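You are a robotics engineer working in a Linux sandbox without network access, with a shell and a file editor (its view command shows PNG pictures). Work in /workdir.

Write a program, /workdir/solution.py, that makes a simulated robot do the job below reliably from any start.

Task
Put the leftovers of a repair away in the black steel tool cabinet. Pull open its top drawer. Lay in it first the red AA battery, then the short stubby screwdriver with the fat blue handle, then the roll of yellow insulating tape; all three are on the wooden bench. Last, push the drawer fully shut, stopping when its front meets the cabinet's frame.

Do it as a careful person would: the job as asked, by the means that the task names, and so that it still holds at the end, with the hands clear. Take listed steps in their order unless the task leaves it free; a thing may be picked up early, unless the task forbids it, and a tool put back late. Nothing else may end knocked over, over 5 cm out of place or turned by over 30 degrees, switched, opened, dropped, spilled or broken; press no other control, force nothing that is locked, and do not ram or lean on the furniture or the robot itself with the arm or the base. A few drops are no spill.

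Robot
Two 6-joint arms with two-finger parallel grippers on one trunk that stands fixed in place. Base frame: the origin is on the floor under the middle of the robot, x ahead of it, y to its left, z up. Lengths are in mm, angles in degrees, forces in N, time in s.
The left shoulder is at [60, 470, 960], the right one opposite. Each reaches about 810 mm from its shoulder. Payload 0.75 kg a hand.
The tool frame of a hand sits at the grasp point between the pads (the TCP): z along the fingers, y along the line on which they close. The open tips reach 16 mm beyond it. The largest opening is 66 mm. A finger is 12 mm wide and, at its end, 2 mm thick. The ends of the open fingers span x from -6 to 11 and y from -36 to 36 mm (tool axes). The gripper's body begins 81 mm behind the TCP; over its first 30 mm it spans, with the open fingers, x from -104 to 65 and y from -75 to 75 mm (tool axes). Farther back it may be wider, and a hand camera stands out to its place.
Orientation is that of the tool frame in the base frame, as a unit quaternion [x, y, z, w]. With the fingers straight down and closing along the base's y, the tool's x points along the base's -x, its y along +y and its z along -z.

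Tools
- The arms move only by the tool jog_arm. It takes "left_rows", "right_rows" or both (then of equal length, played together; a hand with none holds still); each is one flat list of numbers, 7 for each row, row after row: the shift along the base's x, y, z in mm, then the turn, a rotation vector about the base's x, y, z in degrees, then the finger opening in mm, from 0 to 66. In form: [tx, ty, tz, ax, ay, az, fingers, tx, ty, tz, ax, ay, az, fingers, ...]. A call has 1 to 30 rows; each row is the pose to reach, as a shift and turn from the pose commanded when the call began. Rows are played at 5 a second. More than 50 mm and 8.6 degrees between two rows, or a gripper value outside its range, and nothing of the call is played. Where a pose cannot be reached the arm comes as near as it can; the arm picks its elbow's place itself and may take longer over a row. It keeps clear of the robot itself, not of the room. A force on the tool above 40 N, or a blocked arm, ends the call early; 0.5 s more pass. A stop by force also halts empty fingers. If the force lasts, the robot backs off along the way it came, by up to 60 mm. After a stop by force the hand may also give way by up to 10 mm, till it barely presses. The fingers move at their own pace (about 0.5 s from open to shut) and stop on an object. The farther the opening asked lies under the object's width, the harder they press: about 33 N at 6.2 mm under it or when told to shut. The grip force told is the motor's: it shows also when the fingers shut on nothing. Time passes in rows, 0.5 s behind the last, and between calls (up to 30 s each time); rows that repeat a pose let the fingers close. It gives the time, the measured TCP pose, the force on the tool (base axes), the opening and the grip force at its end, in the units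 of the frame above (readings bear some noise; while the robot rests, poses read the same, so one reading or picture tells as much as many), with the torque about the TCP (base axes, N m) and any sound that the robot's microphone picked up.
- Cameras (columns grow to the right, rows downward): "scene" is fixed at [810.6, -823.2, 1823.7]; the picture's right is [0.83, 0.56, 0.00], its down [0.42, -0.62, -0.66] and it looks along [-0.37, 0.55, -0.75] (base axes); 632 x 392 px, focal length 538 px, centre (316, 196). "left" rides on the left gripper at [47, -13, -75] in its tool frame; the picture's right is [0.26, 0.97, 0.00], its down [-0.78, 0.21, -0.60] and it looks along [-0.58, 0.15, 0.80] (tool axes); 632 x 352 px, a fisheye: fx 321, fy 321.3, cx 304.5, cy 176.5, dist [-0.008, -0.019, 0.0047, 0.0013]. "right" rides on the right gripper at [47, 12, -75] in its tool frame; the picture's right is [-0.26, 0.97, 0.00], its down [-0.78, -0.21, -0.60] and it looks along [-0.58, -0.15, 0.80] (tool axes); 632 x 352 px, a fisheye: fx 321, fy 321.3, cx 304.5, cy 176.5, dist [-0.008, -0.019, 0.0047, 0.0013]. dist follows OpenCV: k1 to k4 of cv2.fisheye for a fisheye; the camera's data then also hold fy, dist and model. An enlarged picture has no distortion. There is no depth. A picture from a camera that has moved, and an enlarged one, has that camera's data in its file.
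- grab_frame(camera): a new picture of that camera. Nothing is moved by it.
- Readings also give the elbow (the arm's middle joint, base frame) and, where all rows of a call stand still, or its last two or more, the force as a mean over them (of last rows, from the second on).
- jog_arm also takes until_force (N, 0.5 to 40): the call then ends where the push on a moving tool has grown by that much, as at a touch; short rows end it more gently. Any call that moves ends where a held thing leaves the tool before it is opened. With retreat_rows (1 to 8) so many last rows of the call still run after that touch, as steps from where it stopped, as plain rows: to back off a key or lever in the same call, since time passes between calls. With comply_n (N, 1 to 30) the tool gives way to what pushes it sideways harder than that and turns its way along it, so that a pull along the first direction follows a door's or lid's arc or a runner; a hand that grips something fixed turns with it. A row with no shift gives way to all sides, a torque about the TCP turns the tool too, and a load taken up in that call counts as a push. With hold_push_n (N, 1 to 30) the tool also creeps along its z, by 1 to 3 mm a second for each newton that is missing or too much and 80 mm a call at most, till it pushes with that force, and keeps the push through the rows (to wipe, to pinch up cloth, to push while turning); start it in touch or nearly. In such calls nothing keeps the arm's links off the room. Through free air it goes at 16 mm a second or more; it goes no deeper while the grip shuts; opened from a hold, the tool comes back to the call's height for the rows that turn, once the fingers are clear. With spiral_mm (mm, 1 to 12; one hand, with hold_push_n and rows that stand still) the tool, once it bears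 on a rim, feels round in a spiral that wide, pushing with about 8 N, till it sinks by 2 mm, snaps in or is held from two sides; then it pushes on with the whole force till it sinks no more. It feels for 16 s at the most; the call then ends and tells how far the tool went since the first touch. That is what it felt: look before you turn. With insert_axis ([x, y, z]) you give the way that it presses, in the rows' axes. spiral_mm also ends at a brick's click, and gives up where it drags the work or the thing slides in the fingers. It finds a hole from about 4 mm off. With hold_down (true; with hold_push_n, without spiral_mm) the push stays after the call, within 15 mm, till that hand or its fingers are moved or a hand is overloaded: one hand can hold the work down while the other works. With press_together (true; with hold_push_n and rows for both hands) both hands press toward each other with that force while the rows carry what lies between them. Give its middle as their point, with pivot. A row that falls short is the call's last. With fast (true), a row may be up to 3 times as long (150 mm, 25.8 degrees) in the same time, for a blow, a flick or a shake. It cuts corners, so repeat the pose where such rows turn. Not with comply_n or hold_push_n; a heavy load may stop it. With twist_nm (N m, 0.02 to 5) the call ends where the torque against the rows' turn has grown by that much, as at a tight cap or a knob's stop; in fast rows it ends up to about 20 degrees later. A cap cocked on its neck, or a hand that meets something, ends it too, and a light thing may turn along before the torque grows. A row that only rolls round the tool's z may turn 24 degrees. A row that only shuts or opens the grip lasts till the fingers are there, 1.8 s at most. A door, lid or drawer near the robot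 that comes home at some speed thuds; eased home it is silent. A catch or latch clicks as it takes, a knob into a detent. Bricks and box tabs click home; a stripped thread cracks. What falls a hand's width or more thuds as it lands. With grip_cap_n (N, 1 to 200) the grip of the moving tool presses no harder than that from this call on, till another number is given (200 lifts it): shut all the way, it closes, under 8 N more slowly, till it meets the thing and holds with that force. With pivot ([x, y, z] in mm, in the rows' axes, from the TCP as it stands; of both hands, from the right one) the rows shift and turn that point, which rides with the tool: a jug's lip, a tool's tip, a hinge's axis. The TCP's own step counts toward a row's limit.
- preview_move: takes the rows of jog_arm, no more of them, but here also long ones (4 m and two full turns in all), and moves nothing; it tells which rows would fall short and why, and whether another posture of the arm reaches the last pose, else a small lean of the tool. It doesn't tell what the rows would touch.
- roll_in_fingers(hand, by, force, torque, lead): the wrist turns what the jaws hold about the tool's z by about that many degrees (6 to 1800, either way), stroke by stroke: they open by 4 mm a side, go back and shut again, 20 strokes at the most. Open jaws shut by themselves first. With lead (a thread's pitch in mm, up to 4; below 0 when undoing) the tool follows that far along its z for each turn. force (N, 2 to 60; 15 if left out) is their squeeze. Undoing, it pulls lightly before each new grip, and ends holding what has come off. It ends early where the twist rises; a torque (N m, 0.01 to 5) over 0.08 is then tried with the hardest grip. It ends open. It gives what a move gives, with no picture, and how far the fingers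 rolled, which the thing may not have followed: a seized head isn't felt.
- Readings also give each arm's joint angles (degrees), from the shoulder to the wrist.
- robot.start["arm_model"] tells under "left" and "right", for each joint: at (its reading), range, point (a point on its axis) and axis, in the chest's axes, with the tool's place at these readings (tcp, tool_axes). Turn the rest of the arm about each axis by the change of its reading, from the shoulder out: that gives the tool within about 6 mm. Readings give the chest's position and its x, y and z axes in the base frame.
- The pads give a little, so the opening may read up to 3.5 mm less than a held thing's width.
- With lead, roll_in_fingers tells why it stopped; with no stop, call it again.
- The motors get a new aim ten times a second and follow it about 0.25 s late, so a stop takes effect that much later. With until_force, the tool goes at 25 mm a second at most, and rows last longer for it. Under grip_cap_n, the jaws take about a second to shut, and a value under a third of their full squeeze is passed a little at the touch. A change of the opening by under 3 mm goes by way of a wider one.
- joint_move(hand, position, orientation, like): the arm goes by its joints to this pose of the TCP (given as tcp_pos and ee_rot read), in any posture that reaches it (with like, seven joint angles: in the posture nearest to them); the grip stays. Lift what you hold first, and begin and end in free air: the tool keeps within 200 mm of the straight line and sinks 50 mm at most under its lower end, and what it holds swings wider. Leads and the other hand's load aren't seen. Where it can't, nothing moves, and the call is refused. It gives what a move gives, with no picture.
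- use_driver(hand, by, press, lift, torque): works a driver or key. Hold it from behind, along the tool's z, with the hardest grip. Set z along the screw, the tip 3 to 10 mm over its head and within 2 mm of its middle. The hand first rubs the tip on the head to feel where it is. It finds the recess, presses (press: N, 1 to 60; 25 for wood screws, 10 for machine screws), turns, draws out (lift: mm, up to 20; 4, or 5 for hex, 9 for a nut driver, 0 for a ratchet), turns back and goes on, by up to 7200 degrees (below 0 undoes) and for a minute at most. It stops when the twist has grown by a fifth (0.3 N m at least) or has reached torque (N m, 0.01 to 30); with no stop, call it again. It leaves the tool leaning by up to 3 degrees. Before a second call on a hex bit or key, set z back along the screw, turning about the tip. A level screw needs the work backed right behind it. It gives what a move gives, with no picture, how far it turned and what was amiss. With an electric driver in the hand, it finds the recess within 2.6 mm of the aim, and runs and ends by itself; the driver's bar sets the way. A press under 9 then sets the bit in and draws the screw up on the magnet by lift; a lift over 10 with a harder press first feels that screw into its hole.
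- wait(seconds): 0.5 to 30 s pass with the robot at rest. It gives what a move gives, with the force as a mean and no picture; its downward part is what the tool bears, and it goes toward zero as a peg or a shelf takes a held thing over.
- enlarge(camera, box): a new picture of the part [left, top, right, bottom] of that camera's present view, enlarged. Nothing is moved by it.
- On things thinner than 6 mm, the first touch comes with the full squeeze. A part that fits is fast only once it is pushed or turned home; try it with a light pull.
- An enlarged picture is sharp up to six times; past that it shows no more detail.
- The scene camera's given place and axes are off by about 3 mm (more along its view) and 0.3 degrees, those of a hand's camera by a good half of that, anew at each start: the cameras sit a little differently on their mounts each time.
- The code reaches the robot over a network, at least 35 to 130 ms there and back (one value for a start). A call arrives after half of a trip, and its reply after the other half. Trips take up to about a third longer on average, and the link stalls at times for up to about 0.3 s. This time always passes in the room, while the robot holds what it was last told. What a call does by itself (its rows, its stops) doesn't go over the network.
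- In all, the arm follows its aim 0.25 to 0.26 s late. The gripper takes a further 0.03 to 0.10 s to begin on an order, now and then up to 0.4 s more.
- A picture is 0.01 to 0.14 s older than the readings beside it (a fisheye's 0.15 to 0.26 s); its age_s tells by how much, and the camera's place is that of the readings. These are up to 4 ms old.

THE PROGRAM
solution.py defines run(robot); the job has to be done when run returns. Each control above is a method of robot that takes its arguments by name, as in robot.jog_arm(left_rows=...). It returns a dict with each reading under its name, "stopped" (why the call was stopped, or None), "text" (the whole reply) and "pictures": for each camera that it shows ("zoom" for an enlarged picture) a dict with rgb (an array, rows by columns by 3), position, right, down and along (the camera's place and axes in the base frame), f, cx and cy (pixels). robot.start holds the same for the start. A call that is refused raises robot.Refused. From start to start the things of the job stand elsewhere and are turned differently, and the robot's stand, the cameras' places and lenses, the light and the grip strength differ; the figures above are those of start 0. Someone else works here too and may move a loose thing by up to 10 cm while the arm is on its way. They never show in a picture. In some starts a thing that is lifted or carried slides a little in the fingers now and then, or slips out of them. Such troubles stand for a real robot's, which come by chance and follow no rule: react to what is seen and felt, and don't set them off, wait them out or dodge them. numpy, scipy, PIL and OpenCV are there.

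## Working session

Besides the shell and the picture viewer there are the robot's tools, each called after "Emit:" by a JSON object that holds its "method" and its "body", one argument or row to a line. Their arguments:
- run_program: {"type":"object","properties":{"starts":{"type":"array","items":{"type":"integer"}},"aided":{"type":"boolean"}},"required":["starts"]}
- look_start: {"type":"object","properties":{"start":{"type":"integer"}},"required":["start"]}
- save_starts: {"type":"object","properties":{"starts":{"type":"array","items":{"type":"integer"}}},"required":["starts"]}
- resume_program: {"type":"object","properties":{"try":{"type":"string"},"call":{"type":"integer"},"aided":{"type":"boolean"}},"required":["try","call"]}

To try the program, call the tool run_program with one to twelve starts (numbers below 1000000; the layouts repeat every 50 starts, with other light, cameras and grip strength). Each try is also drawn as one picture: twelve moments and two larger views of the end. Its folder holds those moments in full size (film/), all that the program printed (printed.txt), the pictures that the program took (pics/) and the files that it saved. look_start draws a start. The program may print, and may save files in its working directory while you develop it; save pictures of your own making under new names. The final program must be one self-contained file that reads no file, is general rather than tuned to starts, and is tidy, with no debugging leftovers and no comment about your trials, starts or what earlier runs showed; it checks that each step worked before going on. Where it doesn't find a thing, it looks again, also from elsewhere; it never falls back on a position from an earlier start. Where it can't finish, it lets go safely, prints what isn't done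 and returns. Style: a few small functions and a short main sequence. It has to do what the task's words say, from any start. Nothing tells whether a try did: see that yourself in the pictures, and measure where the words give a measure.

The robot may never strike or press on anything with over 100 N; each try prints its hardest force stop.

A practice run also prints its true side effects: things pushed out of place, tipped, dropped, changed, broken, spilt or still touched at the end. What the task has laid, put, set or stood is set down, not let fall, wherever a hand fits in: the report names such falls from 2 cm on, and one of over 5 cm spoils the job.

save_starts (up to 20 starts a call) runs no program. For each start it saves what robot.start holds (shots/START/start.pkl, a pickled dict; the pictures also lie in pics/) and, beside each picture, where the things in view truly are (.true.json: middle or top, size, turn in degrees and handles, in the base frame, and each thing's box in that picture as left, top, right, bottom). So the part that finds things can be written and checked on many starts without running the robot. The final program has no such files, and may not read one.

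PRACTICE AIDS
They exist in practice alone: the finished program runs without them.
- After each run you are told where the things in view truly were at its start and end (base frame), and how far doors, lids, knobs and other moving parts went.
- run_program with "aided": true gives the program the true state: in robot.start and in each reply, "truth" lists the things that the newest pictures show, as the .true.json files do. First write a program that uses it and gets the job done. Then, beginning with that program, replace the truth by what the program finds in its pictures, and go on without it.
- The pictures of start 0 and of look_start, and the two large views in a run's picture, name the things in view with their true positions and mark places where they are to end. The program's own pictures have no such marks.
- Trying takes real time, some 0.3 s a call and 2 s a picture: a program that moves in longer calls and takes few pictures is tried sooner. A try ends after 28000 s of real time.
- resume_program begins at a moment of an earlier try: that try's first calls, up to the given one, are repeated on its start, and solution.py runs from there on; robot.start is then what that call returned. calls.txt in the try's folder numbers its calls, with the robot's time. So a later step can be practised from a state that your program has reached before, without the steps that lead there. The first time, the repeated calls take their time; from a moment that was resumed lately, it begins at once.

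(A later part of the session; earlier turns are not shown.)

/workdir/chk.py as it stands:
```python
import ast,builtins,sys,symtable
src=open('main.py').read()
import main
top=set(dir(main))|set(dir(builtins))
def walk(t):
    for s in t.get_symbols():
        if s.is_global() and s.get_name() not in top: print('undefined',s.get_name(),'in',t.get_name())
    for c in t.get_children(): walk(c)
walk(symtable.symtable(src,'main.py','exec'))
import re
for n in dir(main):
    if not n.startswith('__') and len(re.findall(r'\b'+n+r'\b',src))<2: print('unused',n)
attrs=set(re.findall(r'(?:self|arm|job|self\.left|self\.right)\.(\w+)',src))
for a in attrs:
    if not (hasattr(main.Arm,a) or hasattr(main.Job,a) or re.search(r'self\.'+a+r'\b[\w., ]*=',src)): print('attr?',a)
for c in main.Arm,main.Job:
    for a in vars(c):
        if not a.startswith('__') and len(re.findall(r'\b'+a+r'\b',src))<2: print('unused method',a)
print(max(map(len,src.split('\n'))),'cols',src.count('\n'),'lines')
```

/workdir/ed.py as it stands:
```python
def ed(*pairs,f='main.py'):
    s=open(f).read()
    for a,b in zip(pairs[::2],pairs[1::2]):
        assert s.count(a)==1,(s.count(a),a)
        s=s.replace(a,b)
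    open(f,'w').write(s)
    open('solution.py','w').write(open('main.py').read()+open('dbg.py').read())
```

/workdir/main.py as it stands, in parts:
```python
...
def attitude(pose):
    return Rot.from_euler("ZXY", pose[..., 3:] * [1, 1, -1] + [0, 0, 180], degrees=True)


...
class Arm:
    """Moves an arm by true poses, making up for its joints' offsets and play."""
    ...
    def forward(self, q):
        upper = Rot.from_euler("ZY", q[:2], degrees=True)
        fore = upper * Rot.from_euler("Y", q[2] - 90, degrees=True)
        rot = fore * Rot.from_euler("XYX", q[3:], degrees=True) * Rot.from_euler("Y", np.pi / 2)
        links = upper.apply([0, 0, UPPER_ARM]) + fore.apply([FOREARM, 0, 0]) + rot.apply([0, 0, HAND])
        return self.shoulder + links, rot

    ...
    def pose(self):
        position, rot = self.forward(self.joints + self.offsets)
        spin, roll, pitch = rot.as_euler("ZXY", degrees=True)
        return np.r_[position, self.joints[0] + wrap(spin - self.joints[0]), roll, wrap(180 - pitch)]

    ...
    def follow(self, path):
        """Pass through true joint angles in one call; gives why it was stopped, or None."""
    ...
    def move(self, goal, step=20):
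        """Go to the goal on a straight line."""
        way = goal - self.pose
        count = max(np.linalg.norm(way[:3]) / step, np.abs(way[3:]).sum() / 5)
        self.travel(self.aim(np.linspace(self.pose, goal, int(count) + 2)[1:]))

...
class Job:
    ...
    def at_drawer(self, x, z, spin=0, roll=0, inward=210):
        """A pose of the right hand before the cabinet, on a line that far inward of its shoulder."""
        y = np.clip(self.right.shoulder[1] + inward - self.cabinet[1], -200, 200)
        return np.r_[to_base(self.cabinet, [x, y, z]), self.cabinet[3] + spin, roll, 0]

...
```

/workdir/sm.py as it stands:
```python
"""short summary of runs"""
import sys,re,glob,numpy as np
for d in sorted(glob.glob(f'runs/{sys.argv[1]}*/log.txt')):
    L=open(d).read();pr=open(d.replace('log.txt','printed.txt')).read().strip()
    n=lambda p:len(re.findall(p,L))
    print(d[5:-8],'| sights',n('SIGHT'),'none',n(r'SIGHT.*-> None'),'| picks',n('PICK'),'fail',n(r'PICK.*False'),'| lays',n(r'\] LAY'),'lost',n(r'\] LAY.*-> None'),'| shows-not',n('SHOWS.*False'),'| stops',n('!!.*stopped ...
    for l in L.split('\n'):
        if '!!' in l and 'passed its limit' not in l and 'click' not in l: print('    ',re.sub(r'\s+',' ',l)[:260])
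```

Emit:
{"method": "run_program", "body": {
  "starts": [4,15,16,18,64],
  "aided": true
}}

```text
start 4: the program ran to its end; ended at 918 s after 606 calls; force stops 2, the hardest at 40 N; side effects: stubby screwdriver was dropped, not set down; stubby screwdriver was let fall 16 cm into its place; picture: runs/022_start4/film.png
truly, at the start (base frame, mm): top drawer cabinet drawer middle [837.0, -215.0, 751.0], slid to 0.0 (shut 0.0, open 435.0); aa battery middle [462.0, 239.0, 857.0], turned 11.0 degrees; stubby screwdriver middle [623.0, 243.0, 866.0], turned 67.0 degrees; insulating tape middle [738.0, 349.0, 859.0], turned -177.0 degrees
truly, at the end (base frame, mm): top drawer cabinet drawer middle [837.0, -215.0, 751.0], slid to -0.0 (shut 0.0, open 435.0); aa battery middle [845.0, -73.0, 745.0], turned 125.0 degrees; stubby screwdriver middle [764.0, -48.0, 756.0], turned 125.0 degrees; insulating tape middle [907.0, -15.0, 747.0], turned 147.0 degrees
truly, parts that move: top drawer cabinet drawer slides from 0 (shut) to 435 (open) mm: 0 at the start, 0 to 401.9 on the way, -0 at the end; solder sucker plunger slides from 0 (shut) to 36 (open) mm: -0 at the start, -0 to -0 on the way, -0 at the end; forceps arm turns from 0 (shut) to 32 (open) degrees: 0 at the start, 0 to 0 on the way, 0 at the end; tweezers leg turns from 0 (shut) to 4 (open) degrees: -0 at the start, -0 to -0 on the way, -0 at the end; holder cradle turns from 0 (shut) to 40 (open) degrees: -0 at the start, -0 to -0 on the way, -0 at the end; second drawer cabinet drawer slides from 0 (shut) to 435 (open) mm: 0 at the start, 0 to 0 on the way, 0 at the end; third drawer cabinet drawer slides from 0 (shut) to 435 (open) mm: 0 at the start, 0 to 0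 on the way, 0 at the end; fourth drawer cabinet drawer slides from 0 (shut) to 435 (open) mm: 0 at the start, 0 to 0 on the way, 0 at the end
The screwdriver lies in the drawer where it came to rest; it could not be laid anew.

start 15: the program ran to its end; ended at 613 s after 409 calls; force stops 0; side effects: insulating tape was dropped, not set down; picture: runs/022_start15/film.png
truly, at the start (base frame, mm): top drawer cabinet drawer middle [787.0, -165.0, 751.0], slid to 0.0 (shut 0.0, open 435.0); aa battery middle [446.0, 241.0, 857.0], turned -63.0 degrees; stubby screwdriver middle [519.0, 281.0, 866.0], turned -125.0 degrees; insulating tape middle [651.0, 255.0, 859.0], turned -146.0 degrees; solder sucker plunger middle [748.0, 251.0, 865.0], slid to -0.0 (shut 0.0, open 36.0)
truly, at the end (base frame, mm): top drawer cabinet drawer middle [424.0, -165.0, 751.0], slid to 363.2 (shut 0.0, open 435.0); aa battery middle [497.0, 40.0, 745.0], turned -44.0 degrees; top drawer cabinet drawer inside top [514.0, -165.0, 738.0], turned -90.0 degrees; stubby screwdriver middle [530.0, 70.0, 754.0], turned 148.0 degrees; insulating tape middle [379.0, -53.0, 747.0], turned 177.0 degrees; pry tool middle [394.0, -420.0, 740.0], turned -3.0 degrees; pry tool middle [394.0, -385.0, 740.0], turned 2.0 degrees; tweezers middle [741.0, 582.0, 853.0], turned -90.0 degrees; tweezers leg middle [746.0, 580.0, 853.0], turned to -0.0 degrees (shut 0.0, open 4.0)
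truly, parts that move: top drawer cabinet drawer slides from 0 (shut) to 435 (open) mm: 0 at the start, 0 to 363.2 on the way, 363.2 at the end; solder sucker plunger slides from 0 (shut) to 36 (open) mm: -0 at the start, -0 to -0 on the way, -0 at the end; tweezers leg turns from 0 (shut) to 4 (open) degrees: -0 at the start, -0 to -0 on the way, -0 at the end; solder sucker release button slides from 0 (shut) to 2 (open) mm: -0 at the start, -0 to -0 on the way, -0 at the end; forceps arm turns from 0 (shut) to 32 (open) degrees: 0 at the start, 0 to 0 on the way, 0 at the end; second drawer cabinet drawer slides from 0 (shut) to 435 (open) mm: 0 at the start, 0 to 0 on the way, 0 at the end; third drawer cabinet drawer slides from 0 (shut) to 435 (open) mm: 0 at the start, 0 to 0 on the way, 0 at the end; fourth drawer cabinet drawer slides from 0 (shut) to 435 (open) mm: 0 at the start, 0 to 0 on the way, 0 at the end
Stopped: the right arm was stopped (out of reach). Not done: shut the drawer.

start 16: the program ran to its end; ended at 724 s after 542 calls; force stops 0; side effects: none; picture: runs/022_start16/film.png
truly, at the start (base frame, mm): top drawer cabinet drawer middle [737.0, -315.0, 751.0], slid to 0.0 (shut 0.0, open 435.0); aa battery middle [455.0, 285.0, 857.0], turned -116.0 degrees; stubby screwdriver middle [577.0, 182.0, 866.0], turned 74.0 degrees; insulating tape middle [684.0, 208.0, 859.0], turned 18.0 degrees
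truly, at the end (base frame, mm): top drawer cabinet drawer middle [418.0, -315.0, 751.0], slid to 318.7 (shut 0.0, open 435.0); aa battery middle [436.0, -199.0, 745.0], turned -143.0 degrees; top drawer cabinet drawer inside top [508.0, -315.0, 738.0], turned -90.0 degrees; stubby screwdriver middle [495.0, -263.0, 754.0], turned 23.0 degrees; insulating tape middle [431.0, -340.0, 747.0], turned -116.0 degrees; pry tool middle [388.0, -570.0, 740.0], turned -3.0 degrees; pry tool middle [388.0, -535.0, 740.0], turned 2.0 degrees; yellow front shell middle [684.0, -520.0, 846.0], turned -90.0 degrees; tweezers middle [691.0, 432.0, 853.0], turned -90.0 degrees; tweezers leg middle [696.0, 430.0, 853.0], turned to -0.0 degrees (shut 0.0, open 4.0)
truly, parts that move: top drawer cabinet drawer slides from 0 (shut) to 435 (open) mm: 0 at the start, 0 to 318.7 on the way, 318.7 at the end; tweezers leg turns from 0 (shut) to 4 (open) degrees: -0 at the start, -0 to -0 on the way, -0 at the end; solder sucker plunger slides from 0 (shut) to 36 (open) mm: -0 at the start, -0 to -0 on the way, -0 at the end; solder sucker release button slides from 0 (shut) to 2 (open) mm: -0 at the start, -0 to -0 on the way, -0 at the end; forceps arm turns from 0 (shut) to 32 (open) degrees: 0 at the start, 0 to 0 on the way, 0 at the end; carton flap turns from 0 (shut) to 120 (open) degrees: -0 at the start, -0 to -0 on the way, -0 at the end; tilt lock knob turns from 0 (shut) to 180 (open) degrees: 0 at the start, 0 to 0 on the way, 0 at the end; short jaw clamp screw turns from 0 (shut) to 63 (open) degrees: 1.5 at the start, 1.5 to 1.5 on the way, 1.5 at the end
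Stopped: the right arm was stopped (out of reach). Not done: shut the drawer.

start 18: the program ran to its end; ended at 717 s after 471 calls; force stops 1, the hardest at 40 N; side effects: battery was dropped, not set down; aa battery was let fall 5 cm into its place; picture: runs/022_start18/film.png
truly, at the start (base frame, mm): top drawer cabinet drawer middle [837.0, -165.0, 751.0], slid to 0.0 (shut 0.0, open 435.0); aa battery middle [515.0, 368.0, 857.0], turned 91.0 degrees; stubby screwdriver middle [561.0, 263.0, 866.0], turned -149.0 degrees; insulating tape middle [674.0, 402.0, 859.0], turned 180.0 degrees
truly, at the end (base frame, mm): top drawer cabinet drawer middle [837.0, -165.0, 751.0], slid to -0.0 (shut 0.0, open 435.0); aa battery middle [883.0, -71.0, 745.0], turned 129.0 degrees; stubby screwdriver middle [907.0, 70.0, 754.0], turned 152.0 degrees; insulating tape middle [794.0, -54.0, 747.0], turned 119.0 degrees
truly, parts that move: top drawer cabinet drawer slides from 0 (shut) to 435 (open) mm: 0 at the start, 0 to 401.6 on the way, -0 at the end; solder sucker plunger slides from 0 (shut) to 36 (open) mm: -0 at the start, -0 to -0 on the way, -0 at the end; solder sucker release button slides from 0 (shut) to 2 (open) mm: -0 at the start, -0 to -0 on the way, -0 at the end; forceps arm turns from 0 (shut) to 32 (open) degrees: 0 at the start, 0 to 0 on the way, 0 at the end; tweezers leg turns from 0 (shut) to 4 (open) degrees: -0 at the start, -0 to -0 on the way, -0 at the end; holder cradle turns from 0 (shut) to 40 (open) degrees: -0 at the start, -0 to -0 on the way, -0 at the end; second drawer cabinet drawer slides from 0 (shut) to 435 (open) mm: 0 at the start, 0 to 0 on the way, 0 at the end; third drawer cabinet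 drawer slides from 0 (shut) to 435 (open) mm: 0 at the start, 0 to 0 on the way, 0 at the end

start 64: the program ran to its end; ended at 722 s after 513 calls; force stops 0; side effects: none; picture: runs/022_start64/film.png
truly, at the start (base frame, mm): top drawer cabinet drawer middle [737.0, -315.0, 751.0], slid to 0.0 (shut 0.0, open 435.0); aa battery middle [475.0, 94.0, 857.0], turned -36.0 degrees; stubby screwdriver middle [553.0, 208.0, 866.0], turned -146.0 degrees; insulating tape middle [683.0, 168.0, 859.0], turned -10.0 degrees; solder sucker plunger middle [698.0, 101.0, 865.0], slid to -0.0 (shut 0.0, open 36.0)
truly, at the end (base frame, mm): top drawer cabinet drawer middle [737.0, -315.0, 751.0], slid to 0.0 (shut 0.0, open 435.0); stubby screwdriver middle [663.0, -243.0, 754.0], turned -152.0 degrees; insulating tape middle [756.0, -340.0, 747.0], turned -157.0 degrees; yellow front shell middle [684.0, -520.0, 846.0], turned -90.0 degrees; tweezers middle [691.0, 432.0, 853.0], turned -90.0 degrees; tweezers leg middle [696.0, 430.0, 853.0], turned to -0.0 degrees (shut 0.0, open 4.0); pry tool middle [716.0, 445.0, 852.0], turned -94.0 degrees
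truly, parts that move: top drawer cabinet drawer slides from 0 (shut) to 435 (open) mm: 0 at the start, 0 to 311.9 on the way, 0 at the end; solder sucker plunger slides from 0 (shut) to 36 (open) mm: -0 at the start, -0 to -0 on the way, -0 at the end; tweezers leg turns from 0 (shut) to 4 (open) degrees: -0 at the start, -0 to -0 on the way, -0 at the end; solder sucker release button slides from 0 (shut) to 2 (open) mm: -0 at the start, -0 to -0 on the way, -0 at the end; forceps arm turns from 0 (shut) to 32 (open) degrees: 0 at the start, 0 to 0 on the way, 0 at the end; carton flap turns from 0 (shut) to 120 (open) degrees: -0 at the start, -0 to -0 on the way, -0 at the end; holder cradle turns from 0 (shut) to 40 (open) degrees: -0 at the start, -0 to -0 on the way, -0 at the end; second drawer cabinet drawer slides from 0 (shut) to 435 (open) mm: 0 at the start, 0 to 0 on the way, 0 at the end
```

```bash
cd /workdir && for s in 15 16; do echo == $s; grep -n "out of reach" runs/022_start$s/log.txt | tr -s ' ' | cut -c1-420; tail -16 runs/022_start$s/log.txt | tr -s ' ' | cut -c1-150; done; grep -h SHOWS runs/022*/log.txt | tr -s ' '; grep -h "out of reach" runs/01[3-9]*/log.txt runs/02[01]*/log.txt | tr -s ' ' | cut -c1-330
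```

```text
== 15
489:[405 603s] jog r 6 [ -0.7 -1. -40. ] -> [ 205.7 -258.4 788.8] F [3 3 7] gap 0.0 q [141 0 31 55] !! ["right hand out of reach, approached as far as the arm can: row 6 (row 6: the arm would meet the robot's body; short by 4.0 mm and 0.0 degrees)"]
[399 586s] SURVEY_DRAWER . -> None 5092
[399 586s] SHOWS_IN_DRAWER . tape <(16, 3)> -> True (16, 454, 431)
[399 586s] PUT_AWAY . tape -> None TRUE [379.0, -53.0, 747.0] 177.0 tilt 0
[400 592s] jog l 27 [-45.1 430. 105.1] -> [ 343.6 586.4 1037.6] F [16 4 3] gap 65.8 q [105 1 84 -24]
[401 594s] jog r 3 [0. 0. 0.] -> [ 340.3 -589.7 1027.2] F [-4 1 1] gap 0.0 q [107 0 83 -23]
[401 594s] GRIP right 0 -> None 0.0 at [ 340.3 -589.7 1027.2]
[402 598s] jog r 21 [-135.5 333.1 -95.8] -> [ 206.7 -259. 926.7] F [10 11 1] gap 0.0 q [130 -2 62 58]
[403 601s] jog r 9 [ -2.2 -1. -108.8] -> [ 205.2 -256.2 825.9] F [0 4 8] gap 0.0 q [139 0 39 57]
[404 602s] jog r 1 [ 1. -1.3 -0.7] -> [ 206.3 -257.4 824.4] F [1 2 8] gap 0.0 q [139 1 38 55]
[404 602s] SETTLE right [ 206.3 -257.4 825. -0.4 0. 0. ] -> None off [ 0. 0. -0.6 0. 0.5 -0.1]
[405 603s] jog r 6 [ -0.7 -1. -40. ] -> [ 205.7 -258.4 788.8] F [3 3 7] gap 0.0 q [141 0 31 55] !! ["right hand out of reach, approached as far as the
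[406 604s] jog l 1 [ -1.2 3.7 -18.5] -> [ 338.3 588.2 1029.6] F [ 2 -1 6] gap 65.8 q [107 0 84 -24]
[407 606s] jog r 3 [0. 0. 0.] -> [ 205.1 -259. 787.9] F [0 0 6] gap 14.1 q [141 0 30 55]
[407 606s] GRIP right 14.00 -> None 14.1 at [ 205.1 -259. 787.9]
[408 608s] jog r 9 [ 0.4 0.6 137.5] -> [ 202.6 -262.5 914.1] F [ -2 2 -11] gap 14.1 q [132 0 61 56]
[409 613s] jog r 21 [ 137.5 -329.1 104.2] -> [ 339.7 -585.9 1025.7] F [-11 6 -8] gap 14.1 q [107 1 84 -23]
== 16
635:[538 715s] jog r 6 [ -2.6 -2.2 -43.2] -> [ 205.5 -256.3 789.1] F [3 3 7] gap 0.0 q [140 0 32 56] !! ["right hand out of reach, approached as far as the arm can: row 6 (row 6: the arm would meet the robot's body; short by 5.0 mm and 0.0 degrees)"]
[530 693s] PUT_AWAY . tape -> None TRUE [431.0, -340.0, 747.0] -116.0 tilt 0
[531 700s] jog l 30 [ 39. 485.9 106.7] -> [ 422.5 500.3 1042.5] F [17 1 3] gap 65.7 q [ 93 1 85 -18]
[532 702s] jog l 9 [-93.3 85.6 -8.6] -> [ 329.2 586.7 1037.8] F [14 4 3] gap 65.7 q [107 1 86 -30]
[533 704s] jog r 3 [0. 0. 0.] -> [ 349.1 -569.4 1041.9] F [ 7 -3 4] gap 0.0 q [106 7 84 -20]
[533 704s] GRIP right 0 -> None 0.0 at [ 349.1 -569.4 1041.9]
[534 709s] jog r 20 [-143.4 311.5 -122.9] -> [ 204.8 -258.2 923. ] F [5 7 2] gap 0.0 q [131 0 61 55]
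[535 711s] jog r 9 [ -2.8 -3.3 -107.3] -> [ 202.5 -260.1 821.1] F [3 3 7] gap 0.0 q [140 0 39 56]
[536 712s] jog r 1 [1.8 1.9 3.1] -> [ 200.6 -261.2 821.3] F [-7 -8 1] gap 0.0 q [139 0 40 56]
[537 713s] jog r 1 [3.7 3.1 2.8] -> [ 204.3 -259.2 823.4] F [-6 -9 1] gap 0.0 q [139 0 40 56]
[537 713s] SETTLE right [ 203.9 -258.7 825. -0.2 0. 0. ] -> None off [ 0.4 -0.5 -1.6 0. -1.3 -0.9]
[538 715s] jog r 6 [ -2.6 -2.2 -43.2] -> [ 205.5 -256.3 789.1] F [3 3 7] gap 0.0 q [140 0 32 56] !! ["right hand out of reach, approached as far as th
[539 716s] jog l 1 [ 3.1 -0.5 -16.5] -> [ 327.7 587.1 1029.1] F [1 0 7] gap 65.7 q [108 1 85 -30]
[540 717s] jog r 3 [0. 0. 0.] -> [ 207.3 -257.7 788.4] F [5 1 8] gap 13.7 q [140 -1 31 57]
[540 717s] GRIP right 14.00 -> None 13.7 at [ 207.3 -257.7 788.4]
[541 720s] jog r 9 [ 0.4 0.6 137. ] -> [ 203.1 -260.7 914. ] F [ 1 -1 -9] gap 13.8 q [132 0 61 56]
[542 724s] jog r 21 [ 137. -330.9 104.3] -> [ 340.3 -586.2 1022.8] F [-7 4 -8] gap 13.8 q [107 1 84 -23]
[199 312s] SHOWS_IN_DRAWER . battery <(433, 3)> -> True (433, 547, 120)
[305 466s] SHOWS_IN_DRAWER . screwdriver <(511, 3)> -> True (511, 786, 258)
[399 586s] SHOWS_IN_DRAWER . tape <(16, 3)> -> True (16, 454, 431)
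[322 415s] SHOWS_IN_DRAWER . battery <(473, 3)> -> True (473, 792, 323)
[421 550s] SHOWS_IN_DRAWER . screwdriver <(546, 3)> -> True (546, 1074, 523)
[530 693s] SHOWS_IN_DRAWER . tape [] -> True (0, 1973, 1973)
[236 362s] SHOWS_IN_DRAWER . battery <(490, 3)> -> True (490, 646, 195)
[324 501s] SHOWS_IN_DRAWER . screwdriver <(586, 3)> -> True (586, 979, 385)
[426 632s] SHOWS_IN_DRAWER . tape [] -> True (0, 1546, 1546)
[237 353s] SHOWS_IN_DRAWER . battery <(473, 3)> -> True (473, 627, 157)
[379 617s] SHOWS_IN_DRAWER . screwdriver <(475, 3)> -> True (475, 732, 485)
[564 836s] SHOWS_IN_DRAWER . tape <(21, 3)> -> True (21, 1470, 1453)
[225 318s] SHOWS_IN_DRAWER . battery <(492, 3)> -> True (492, 734, 255)
[321 456s] SHOWS_IN_DRAWER . screwdriver <(471, 3)> -> True (471, 850, 459)
[467 636s] SHOWS_IN_DRAWER . tape <(54, 3)> -> True (54, 2071, 2012)
[299 525s] jog r 18 [147.7 -8.9 -1.2] -> [ 640.8 -165.3 776.3] F [-32 -14 5] gap 0.0 q [ 28 -11 66 35] !! ['right hand out of reach, approached as far as the arm can: row 18 (row 18: joint 2 at its end (1 is at the shoulder); short by 4.0 mm and 0.0 degrees)']
[303 532s] jog r 11 [-11.9 -7. 172.4] -> [ 635.3 -178.4 912.3] F [ 2 2 -7] gap 14.2 q [ 12 -10 87 31] !! ['right hand out of reach, approached as far as the arm can: row 11 (row 11: the arm is stretched; short by 7.0 mm and 0.0 degrees)']
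[92 110s] jog r 3 [0. 0. 0.] -> [ 431.4 -171.5 801. ] F [-1 0 0] gap 62.3 q [ 124 -139 75 84] !! ["right hand out of reach, approached as far as the arm can: row 1 (row 1: the arm can't take that pose from this posture; short by 0.0 mm and 5.0 degrees)"]
[75 101s] jog r 3 [0. 0. 0.] -> [ 432.1 -172.3 779.3] F [0 0 4] gap 62.4 q [ 122 -140 76 84] !! ["right hand out of reach, approached as far as the arm can: row 1 (row 1: the arm can't take that pose from this posture; short by 0.0 mm and 4.0 degrees)"]
[87 110s] jog r 3 [0. 0. 0.] -> [ 459.6 -170.6 784.3] F [ 2 2 -3] gap 61.9 q [ 119 -143 73 83] !! ["right hand out of reach, approached as far as the arm can: row 1 (row 1: the arm can't take that pose from this posture; short by 0.0 mm and 3.0 degrees)"]
```

```bash
cd /workdir && grep -h "SETTLE right \[ *2[0-9][0-9]" runs/019*/log.txt runs/02[012]*/log.txt | tr -s ' ' | cut -c1-70; tail -12 runs/022_start15/calls.txt | cut -c1-100; cat main.py > solution.py; cat >> solution.py <<'EOF'
def run(robot):
    a=Arm(robot,'right');p0,r0=a.forward(a.joints)
    for y,z,spin,pitch in [(-260,785,0,0),(-260,775,0,0),(-260,760,0,0),(-360,775,0,0),(-260,775,0,-10),(-260,775,0,-20),(-260,775,20,0),(-260,775,-20,0)]:
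        o=[]
        for x in range(180,236,5):
            g=np.r_[x,y,z,spin,0,pitch].astype(float)
            t=robot.preview_move(right_rows=[*map(float,g[:3]-p0),*map(float,(attitude(g)*r0.inv()).as_rotvec(degrees=True)),0])['text']
            o.append('x' if 'body' in t else '?' if 'short by' in t else '.')
        print(y,z,spin,pitch,''.join(o))
EOF
```

```text
[331 423s] SETTLE right [ 208.5 -261.3 825. 0.2 0. 0. ] -> None off [-
[336 453s] SETTLE right [ 209.9 -263.9 825. 0.5 0. 0. ] -> None off [ 
[286 433s] SETTLE right [ 232.6 -259.5 825. -0.1 0. 0. ] -> None off [
[315 448s] SETTLE right [ 210.2 -262.1 825. 0.3 0. 0. ] -> None off [-
[321 463s] SETTLE right [ 204.5 -261.6 825. 0.2 0. 0. ] -> None off [-
[545 728s] SETTLE right [ 210.1 -257.5 825. -0.4 0. 0. ] -> None off [
[322 460s] SETTLE right [ 207.1 -258.2 825. -0.2 0. 0. ] -> None off [
[311 432s] SETTLE right [ 208.5 -260.4 825. 0.1 0. 0. ] -> None off [-
[305 423s] SETTLE right [ 208. -258.5 825. -0.2 0. 0. ] -> None off [-
[342 507s] SETTLE right [ 206.9 -261.7 825. 0.2 0. 0. ] -> None off [-
[448 650s] SETTLE right [ 215.3 -258.8 825. -0.2 0. 0. ] -> None off [
[506 774s] SETTLE right [ 206.9 -257.4 825. -0.4 0. 0. ] -> None off [
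[404 602s] SETTLE right [ 206.3 -257.4 825. -0.4 0. 0. ] -> None off [
[537 713s] SETTLE right [ 203.9 -258.7 825. -0.2 0. 0. ] -> None off [
[432 649s] SETTLE right [ 214.9 -263.3 825. 0.4 0. 0. ] -> None off [-
[569 853s] SETTLE right [ 213.2 -267.4 825. 1. 0. 0. ] -> None off [-0
[474 656s] SETTLE right [ 208. -260.1 825. 0. 0. 0. ] -> None off [ 0.
398 585.8 s wait
399 585.9 s grab_frame
400 592.5 s jog_arm
401 593.7 s jog_arm
402 598.5 s jog_arm
403 600.9 s jog_arm
404 601.6 s jog_arm
405 603.4 s jog_arm
406 604.2 s jog_arm
407 605.6 s jog_arm
408 608.0 s jog_arm
409 612.9 s jog_arm
```

Emit:
{"method": "resume_program", "body": {
  "try": "022_start15",
  "call": 1
}}

```text
start 15: the program ran to its end; ended at 7 s after 96 calls; force stops 0; side effects: none; picture: runs/023_start15/film.png
truly, at the start (base frame, mm): top drawer cabinet drawer middle [787.0, -165.0, 751.0], slid to 0.0 (shut 0.0, open 435.0); aa battery middle [446.0, 241.0, 857.0], turned -63.0 degrees; stubby screwdriver middle [519.0, 281.0, 866.0], turned -125.0 degrees; insulating tape middle [651.0, 255.0, 859.0], turned -146.0 degrees; solder sucker plunger middle [748.0, 251.0, 865.0], slid to -0.0 (shut 0.0, open 36.0)
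truly, at the end (base frame, mm): top drawer cabinet drawer middle [787.0, -165.0, 751.0], slid to 0.0 (shut 0.0, open 435.0); aa battery middle [446.0, 241.0, 857.0], turned -63.0 degrees; stubby screwdriver middle [519.0, 281.0, 866.0], turned -125.0 degrees; insulating tape middle [651.0, 255.0, 859.0], turned -146.0 degrees; solder sucker plunger middle [748.0, 251.0, 865.0], slid to -0.0 (shut 0.0, open 36.0)
truly, parts that move: top drawer cabinet drawer slides from 0 (shut) to 435 (open) mm: 0 at the start, 0 to 0 on the way, 0 at the end; solder sucker plunger slides from 0 (shut) to 36 (open) mm: -0 at the start, -0 to -0 on the way, -0 at the end
-260 785 0 0 xxxxx.......
-260 775 0 0 xxxxxx......
-260 760 0 0 xxxxxxxxxxx.
-360 775 0 0 xxxxxx......
-260 775 0 -10 xxxx........
-260 775 0 -20 xxx.........
-260 775 20 0 xxxxxxxxx...
-260 775 -20 0 xxxxxxxxx...
```

```bash
cd /workdir && cp dbg.py tmp/dbg_drill.py && cp tmp/dbg_plain.py dbg.py && python3 - <<'EOF'
from ed import ed
ed(
'''        halt = None
        while len(path):
            stopped = self.follow(path[:30])
''','''        end, halt = self.forward(path[-1])[0], None
        while len(path):
            stopped = self.follow(path[:30])
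''',
'''            path = path[done:]
''','''            path = path[done:]
            if stopped == "out of reach" and len(path) < 4 and np.linalg.norm(end - self.pose[:3]) < 10:
                return
''',
'''        """Follow a path to its end. Friction''','''        """Follow a path to its end, or all but. Friction''',
'''        for x in np.linspace(start, room, 5):
''','''        arm.move(self.at_drawer(start + 4, depth + 15), step=7)
        for x in np.linspace(start + 25, room, 5):
''',
'''The right arm works the drawer, the left one looks and carries. Units are mm, degrees and N.
''','''The right arm works the drawer, the left one looks and carries. Where the drawer lies beyond
the left arm's reach, it sets each thing down at the bench's corner for the right one to take on.

Units are mm, degrees and N.
''',
'''        self.cabinet += (closer - self.cabinet) * [.5, 1, 0, 0]
''','''        self.cabinet += (closer - self.cabinet) * [.5, 1, 0, 0]  # the hand's camera is the surer one sideways
''')
EOF
python3 chk.py; python3 sm.py 022 | cut -c1-200
```

```text
unused run
118 cols 983 lines
022_start15 | sights 6 none 0 | picks 6 fail 0 | lays 3 lost 0 | shows-not 0 | stops 0 | heard ['thud'] | gaps ['25.5', '13.2', '12.9', '34.4', '34.2', '60.9', '60.6'] Stopped: the right arm was stopp
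     [335 503s] jog l 3 [0. 0. 0.] -> [379.8 -45.6 923.3] F [ 10 -15 -4] gap 65.9 q [64 0 54 -1] !! ['heard: thud']
     [405 603s] jog r 6 [ -0.7 -1. -40. ] -> [ 205.7 -258.4 788.8] F [3 3 7] gap 0.0 q [141 0 31 55] !! ["right hand out of reach, approached as far as the arm can: row 6 (row 6: the arm would meet th
022_start16 | sights 9 none 2 | picks 7 fail 0 | lays 4 lost 0 | shows-not 0 | stops 0 | heard [] | gaps ['26.5', '12.7', '12.9', '13.1', '33.3', '33.6', '59.4', '59.0'] Stopped: the right arm was sto
     [538 715s] jog r 6 [ -2.6 -2.2 -43.2] -> [ 205.5 -256.3 789.1] F [3 3 7] gap 0.0 q [140 0 32 56] !! ["right hand out of reach, approached as far as the arm can: row 6 (row 6: the arm would meet t
022_start18 | sights 6 none 0 | picks 6 fail 0 | lays 3 lost 0 | shows-not 0 | stops 1 | heard ['thud', 'click'] | gaps ['25.2', '12.6', '12.9', '34.8', '33.8', '59.4', '60.2'] 
     [356 542s] jog l 3 [0. 0. 0.] -> [396.7 -46.3 926.3] F [-5 9 -7] gap 66.0 q [59 -2 57 0] !! ['heard: thud']
022_start4 | sights 11 none 6 | picks 5 fail 0 | lays 2 lost 0 | shows-not 0 | stops 2 | heard ['click'] | gaps ['24.0', '13.1', '12.9', '33.9', '59.4', '58.7'] The screwdriver lies in the drawer wher
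     [90 114s] jog r 3 [0. 0. 0.] -> [ 459.3 -171.7 781.7] F [0 0 1] gap 62.3 q [ 120 -146 74 84] !! ["right hand out of reach, approached as far as the arm can: row 1 (row 1: the arm can't take that 
022_start64 | sights 7 none 0 | picks 7 fail 0 | lays 4 lost 0 | shows-not 0 | stops 0 | heard ['click'] | gaps ['25.5', '12.9', '13.0', '33.4', '36.5', '58.9', '59.8', '60.7'] 
```

Emit:
{"method": "run_program", "body": {
  "starts": [65,66,67,68,60,54,59,50],
  "aided": true
}}

```text
start 65: the program ran to its end; ended at 507 s after 363 calls; force stops 0; side effects: none; picture: runs/024_start65/film.png
truly, at the start (base frame, mm): top drawer cabinet drawer middle [787.0, -165.0, 751.0], slid to 0.0 (shut 0.0, open 435.0); aa battery middle [446.0, 241.0, 857.0], turned -63.0 degrees; stubby screwdriver middle [519.0, 281.0, 866.0], turned -125.0 degrees; insulating tape middle [651.0, 255.0, 859.0], turned -146.0 degrees
truly, at the end (base frame, mm): top drawer cabinet drawer middle [787.0, -165.0, 751.0], slid to -0.0 (shut 0.0, open 435.0); aa battery middle [855.0, 40.0, 745.0], turned -45.0 degrees; stubby screwdriver middle [892.0, 68.0, 754.0], turned 147.0 degrees; insulating tape middle [745.0, -58.0, 747.0], turned 176.0 degrees; tweezers middle [741.0, 582.0, 853.0], turned -90.0 degrees; tweezers leg middle [746.0, 580.0, 853.0], turned to -0.0 degrees (shut 0.0, open 4.0)
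truly, parts that move: top drawer cabinet drawer slides from 0 (shut) to 435 (open) mm: 0 at the start, 0 to 362.2 on the way, -0 at the end; tweezers leg turns from 0 (shut) to 4 (open) degrees: -0 at the start, -0 to -0 on the way, -0 at the end; solder sucker plunger slides from 0 (shut) to 36 (open) mm: -0 at the start, -0 to -0 on the way, -0 at the end; forceps arm turns from 0 (shut) to 32 (open) degrees: 0 at the start, 0 to 0 on the way, 0 at the end; chip puller arm turns from 0 (shut) to 15 (open) degrees: -0 at the start, -0 to -0 on the way, -0 at the end; tilt lock knob turns from 0 (shut) to 180 (open) degrees: 0 at the start, 0 to 0 on the way, 0 at the end; holder cradle turns from 0 (shut) to 40 (open) degrees: -0 at the start, -0 to -0 on the way, -0 at the end; solder sucker release button slides from 0 (shut) to 2 (open) mm: -0 at the start, -0 to -0 on the way, -0 at the end

start 66: the program ran to its end; ended at 842 s after 602 calls; force stops 0; side effects: none; picture: runs/024_start66/film.png
truly, at the start (base frame, mm): top drawer cabinet drawer middle [737.0, -315.0, 751.0], slid to 0.0 (shut 0.0, open 435.0); aa battery middle [455.0, 285.0, 857.0], turned -116.0 degrees; stubby screwdriver middle [577.0, 182.0, 866.0], turned 74.0 degrees; insulating tape middle [684.0, 208.0, 859.0], turned 18.0 degrees
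truly, at the end (base frame, mm): top drawer cabinet drawer middle [737.0, -315.0, 751.0], slid to -0.0 (shut 0.0, open 435.0); insulating tape middle [746.0, -330.0, 747.0], turned -141.0 degrees; yellow front shell middle [684.0, -520.0, 846.0], turned -90.0 degrees; tweezers middle [691.0, 432.0, 853.0], turned -90.0 degrees; tweezers leg middle [696.0, 430.0, 853.0], turned to -0.0 degrees (shut 0.0, open 4.0); pry tool middle [716.0, 445.0, 852.0], turned -94.0 degrees
truly, parts that move: top drawer cabinet drawer slides from 0 (shut) to 435 (open) mm: 0 at the start, 0 to 315.1 on the way, -0 at the end; tweezers leg turns from 0 (shut) to 4 (open) degrees: -0 at the start, -0 to -0 on the way, -0 at the end; solder sucker plunger slides from 0 (shut) to 36 (open) mm: -0 at the start, -0 to -0 on the way, -0 at the end; solder sucker release button slides from 0 (shut) to 2 (open) mm: -0 at the start, -0 to -0 on the way, -0 at the end; forceps arm turns from 0 (shut) to 32 (open) degrees: 0 at the start, 0 to 0 on the way, 0 at the end; holder cradle turns from 0 (shut) to 40 (open) degrees: -0 at the start, -0 to -0 on the way, -0 at the end; tilt lock knob turns from 0 (shut) to 180 (open) degrees: 0 at the start, 0 to 0 on the way, 0 at the end; second drawer cabinet drawer slides from 0 (shut) to 435 (open) mm: 0 at the start, 0 to 0 on the way, 0 at the end

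start 67: the program ran to its end; ended at 520 s after 368 calls; force stops 0; side effects: none; picture: runs/024_start67/film.png
truly, at the start (base frame, mm): top drawer cabinet drawer middle [837.0, -215.0, 751.0], slid to 0.0 (shut 0.0, open 435.0); aa battery middle [576.0, 310.0, 857.0], turned -28.0 degrees; stubby screwdriver middle [698.0, 232.0, 866.0], turned -18.0 degrees; insulating tape middle [732.0, 320.0, 859.0], turned -172.0 degrees
truly, at the end (base frame, mm): top drawer cabinet drawer middle [837.0, -215.0, 751.0], slid to -0.0 (shut 0.0, open 435.0); aa battery middle [841.0, -64.0, 745.0], turned -54.0 degrees; stubby screwdriver middle [805.0, -116.0, 754.0], turned -61.0 degrees; insulating tape middle [929.0, -22.0, 747.0], turned 151.0 degrees
truly, parts that move: top drawer cabinet drawer slides from 0 (shut) to 435 (open) mm: 0 at the start, 0 to 414.4 on the way, -0 at the end; solder sucker plunger slides from 0 (shut) to 36 (open) mm: -0 at the start, -0 to -0 on the way, -0 at the end; forceps arm turns from 0 (shut) to 32 (open) degrees: 0 at the start, 0 to 0 on the way, 0 at the end; tweezers leg turns from 0 (shut) to 4 (open) degrees: -0 at the start, -0 to -0 on the way, -0 at the end; tilt lock knob turns from 0 (shut) to 180 (open) degrees: 0 at the start, 0 to 0 on the way, 0 at the end; holder cradle turns from 0 (shut) to 40 (open) degrees: -0 at the start, -0 to -0 on the way, -0 at the end; second drawer cabinet drawer slides from 0 (shut) to 435 (open) mm: 0 at the start, 0 to 0 on the way, 0 at the end; third drawer cabinet drawer slides from 0 (shut) to 435 (open) mm: 0 at the start, 0 to 0 on the way, 0 at the end

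start 68: the program ran to its end; ended at 510 s after 347 calls; force stops 0; side effects: none; picture: runs/024_start68/film.png
truly, at the start (base frame, mm): top drawer cabinet drawer middle [837.0, -165.0, 751.0], slid to 0.0 (shut 0.0, open 435.0); aa battery middle [515.0, 368.0, 857.0], turned 91.0 degrees; stubby screwdriver middle [561.0, 263.0, 866.0], turned -149.0 degrees; insulating tape middle [674.0, 402.0, 859.0], turned 180.0 degrees
truly, at the end (base frame, mm): top drawer cabinet drawer middle [837.0, -165.0, 751.0], slid to -0.0 (shut 0.0, open 435.0); aa battery middle [918.0, 34.0, 745.0], turned 135.0 degrees; insulating tape middle [791.0, -60.0, 747.0], turned 129.0 degrees
truly, parts that move: top drawer cabinet drawer slides from 0 (shut) to 435 (open) mm: 0 at the start, 0 to 405.9 on the way, -0 at the end; solder sucker plunger slides from 0 (shut) to 36 (open) mm: -0 at the start, -0 to -0 on the way, -0 at the end; forceps arm turns from 0 (shut) to 32 (open) degrees: 0 at the start, 0 to 0 on the way, 0 at the end; tweezers leg turns from 0 (shut) to 4 (open) degrees: -0 at the start, -0 to -0 on the way, -0 at the end; tilt lock knob turns from 0 (shut) to 180 (open) degrees: 0 at the start, 0 to 0 on the way, 0 at the end; holder cradle turns from 0 (shut) to 40 (open) degrees: -0 at the start, -0 to -0 on the way, -0 at the end; second drawer cabinet drawer slides from 0 (shut) to 435 (open) mm: 0 at the start, 0 to 0 on the way, 0 at the end; third drawer cabinet drawer slides from 0 (shut) to 435 (open) mm: 0 at the start, 0 to 0 on the way, 0 at the end

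start 60: the program ran to its end; ended at 511 s after 341 calls; force stops 0; side effects: none; picture: runs/024_start60/film.png
truly, at the start (base frame, mm): top drawer cabinet drawer middle [837.0, -165.0, 751.0], slid to 0.0 (shut 0.0, open 435.0); aa battery middle [519.0, 293.0, 857.0], turned -90.0 degrees; stubby screwdriver middle [601.0, 268.0, 866.0], turned 46.0 degrees; insulating tape middle [737.0, 297.0, 859.0], turned -99.0 degrees
truly, at the end (base frame, mm): top drawer cabinet drawer middle [837.0, -165.0, 751.0], slid to -0.0 (shut 0.0, open 435.0); stubby screwdriver middle [797.0, -58.0, 754.0], turned -55.0 degrees; insulating tape middle [925.0, 4.0, 747.0], turned -123.0 degrees
truly, parts that move: top drawer cabinet drawer slides from 0 (shut) to 435 (open) mm: 0 at the start, 0 to 401.4 on the way, -0 at the end; solder sucker plunger slides from 0 (shut) to 36 (open) mm: -0 at the start, -0 to -0 on the way, -0 at the end; solder sucker release button slides from 0 (shut) to 2 (open) mm: -0 at the start, -0 to -0 on the way, -0 at the end; forceps arm turns from 0 (shut) to 32 (open) degrees: 0 at the start, 0 to 0 on the way, 0 at the end; tilt lock knob turns from 0 (shut) to 180 (open) degrees: 0 at the start, 0 to 0 on the way, 0 at the end; tweezers leg turns from 0 (shut) to 4 (open) degrees: -0 at the start, -0 to -0 on the way, -0 at the end; second drawer cabinet drawer slides from 0 (shut) to 435 (open) mm: 0 at the start, 0 to 0 on the way, 0 at the end; third drawer cabinet drawer slides from 0 (shut) to 435 (open) mm: 0 at the start, 0 to 0 on the way, 0 at the end

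start 54: the program ran to its end; ended at 566 s after 383 calls; force stops 4, the hardest at 40 N; side effects: none; picture: runs/024_start54/film.png
truly, at the start (base frame, mm): top drawer cabinet drawer middle [837.0, -215.0, 751.0], slid to 0.0 (shut 0.0, open 435.0); aa battery middle [462.0, 239.0, 857.0], turned 11.0 degrees; stubby screwdriver middle [623.0, 243.0, 866.0], turned 67.0 degrees; insulating tape middle [738.0, 349.0, 859.0], turned -177.0 degrees
truly, at the end (base frame, mm): top drawer cabinet drawer middle [837.0, -215.0, 751.0], slid to -0.0 (shut 0.0, open 435.0); stubby screwdriver middle [791.0, -101.0, 754.0], turned -51.0 degrees; insulating tape middle [927.0, -22.0, 747.0], turned 147.0 degrees
truly, parts that move: top drawer cabinet drawer slides from 0 (shut) to 435 (open) mm: 0 at the start, 0 to 396.6 on the way, -0 at the end; solder sucker plunger slides from 0 (shut) to 36 (open) mm: -0 at the start, -0 to -0 on the way, -0 at the end; solder sucker release button slides from 0 (shut) to 2 (open) mm: -0 at the start, -0 to -0 on the way, -0 at the end; forceps arm turns from 0 (shut) to 32 (open) degrees: 0 at the start, 0 to 0 on the way, 0 at the end; tilt lock knob turns from 0 (shut) to 180 (open) degrees: 0 at the start, 0 to 0 on the way, 0 at the end; tweezers leg turns from 0 (shut) to 4 (open) degrees: -0 at the start, -0 to -0 on the way, -0 at the end; holder cradle turns from 0 (shut) to 40 (open) degrees: -0 at the start, -0 to -0 on the way, -0 at the end; second drawer cabinet drawer slides from 0 (shut) to 435 (open) mm: 0 at the start, 0 to 0 on the way, 0 at the end

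start 59: the program ran to its end; ended at 580 s after 395 calls; force stops 2, the hardest at 40 N; side effects: none; picture: runs/024_start59/film.png
truly, at the start (base frame, mm): top drawer cabinet drawer middle [837.0, -265.0, 751.0], slid to 0.0 (shut 0.0, open 435.0); aa battery middle [463.0, 293.0, 857.0], turned 47.0 degrees; stubby screwdriver middle [564.0, 171.0, 866.0], turned 2.0 degrees; insulating tape middle [682.0, 142.0, 859.0], turned -145.0 degrees
truly, at the end (base frame, mm): top drawer cabinet drawer middle [837.0, -265.0, 751.0], slid to -0.0 (shut 0.0, open 435.0); aa battery middle [893.0, -29.0, 745.0], turned -19.0 degrees; stubby screwdriver middle [916.0, -119.0, 754.0], turned -49.0 degrees; insulating tape middle [820.0, -133.0, 747.0], turned -171.0 degrees
truly, parts that move: top drawer cabinet drawer slides from 0 (shut) to 435 (open) mm: 0 at the start, 0 to 408 on the way, -0 at the end; solder sucker plunger slides from 0 (shut) to 36 (open) mm: -0 at the start, -0 to -0 on the way, -0 at the end; tweezers leg turns from 0 (shut) to 4 (open) degrees: -0 at the start, -0 to -0 on the way, -0 at the end; forceps arm turns from 0 (shut) to 32 (open) degrees: 0 at the start, 0 to 0 on the way, 0 at the end; holder cradle turns from 0 (shut) to 40 (open) degrees: -0 at the start, -0 to -0 on the way, -0 at the end; second drawer cabinet drawer slides from 0 (shut) to 435 (open) mm: 0 at the start, 0 to 0 on the way, 0 at the end; third drawer cabinet drawer slides from 0 (shut) to 435 (open) mm: 0 at the start, 0 to 0 on the way, 0 at the end; fourth drawer cabinet drawer slides from 0 (shut) to 435 (open) mm: 0 at the start, 0 to 0 on the way, 0 at the end

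start 50: the program ran to its end; ended at 684 s after 499 calls; force stops 0; side effects: none; picture: runs/024_start50/film.png
truly, at the start (base frame, mm): top drawer cabinet drawer middle [737.0, -315.0, 751.0], slid to 0.0 (shut 0.0, open 435.0); aa battery middle [384.0, 274.0, 857.0], turned -163.0 degrees; stubby screwdriver middle [495.0, 199.0, 866.0], turned -175.0 degrees; insulating tape middle [618.0, 178.0, 859.0], turned 140.0 degrees; solder sucker plunger middle [698.0, 101.0, 865.0], slid to -0.0 (shut 0.0, open 36.0)
truly, at the end (base frame, mm): top drawer cabinet drawer middle [737.0, -315.0, 751.0], slid to -0.0 (shut 0.0, open 435.0); stubby screwdriver middle [715.0, -213.0, 754.0], turned 33.0 degrees; insulating tape middle [751.0, -308.0, 747.0], turned 12.0 degrees; yellow front shell middle [684.0, -520.0, 846.0], turned -90.0 degrees; tweezers middle [691.0, 432.0, 853.0], turned -90.0 degrees; tweezers leg middle [696.0, 430.0, 853.0], turned to -0.0 degrees (shut 0.0, open 4.0); pry tool middle [716.0, 445.0, 852.0], turned -94.0 degrees
truly, parts that move: top drawer cabinet drawer slides from 0 (shut) to 435 (open) mm: 0 at the start, 0 to 308.5 on the way, -0 at the end; solder sucker plunger slides from 0 (shut) to 36 (open) mm: -0 at the start, -0 to -0 on the way, -0 at the end; tweezers leg turns from 0 (shut) to 4 (open) degrees: -0 at the start, -0 to -0 on the way, -0 at the end; solder sucker release button slides from 0 (shut) to 2 (open) mm: -0 at the start, -0 to -0 on the way, -0 at the end; forceps arm turns from 0 (shut) to 32 (open) degrees: 0 at the start, 0 to 0 on the way, 0 at the end; tilt lock knob turns from 0 (shut) to 180 (open) degrees: 0 at the start, 0 to 0 on the way, 0 at the end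; holder cradle turns from 0 (shut) to 40 (open) degrees: -0 at the start, -0 to -0 on the way, -0 at the end; second drawer cabinet drawer slides from 0 (shut) to 435 (open) mm: 0 at the start, 0 to 0 on the way, 0 at the end
```

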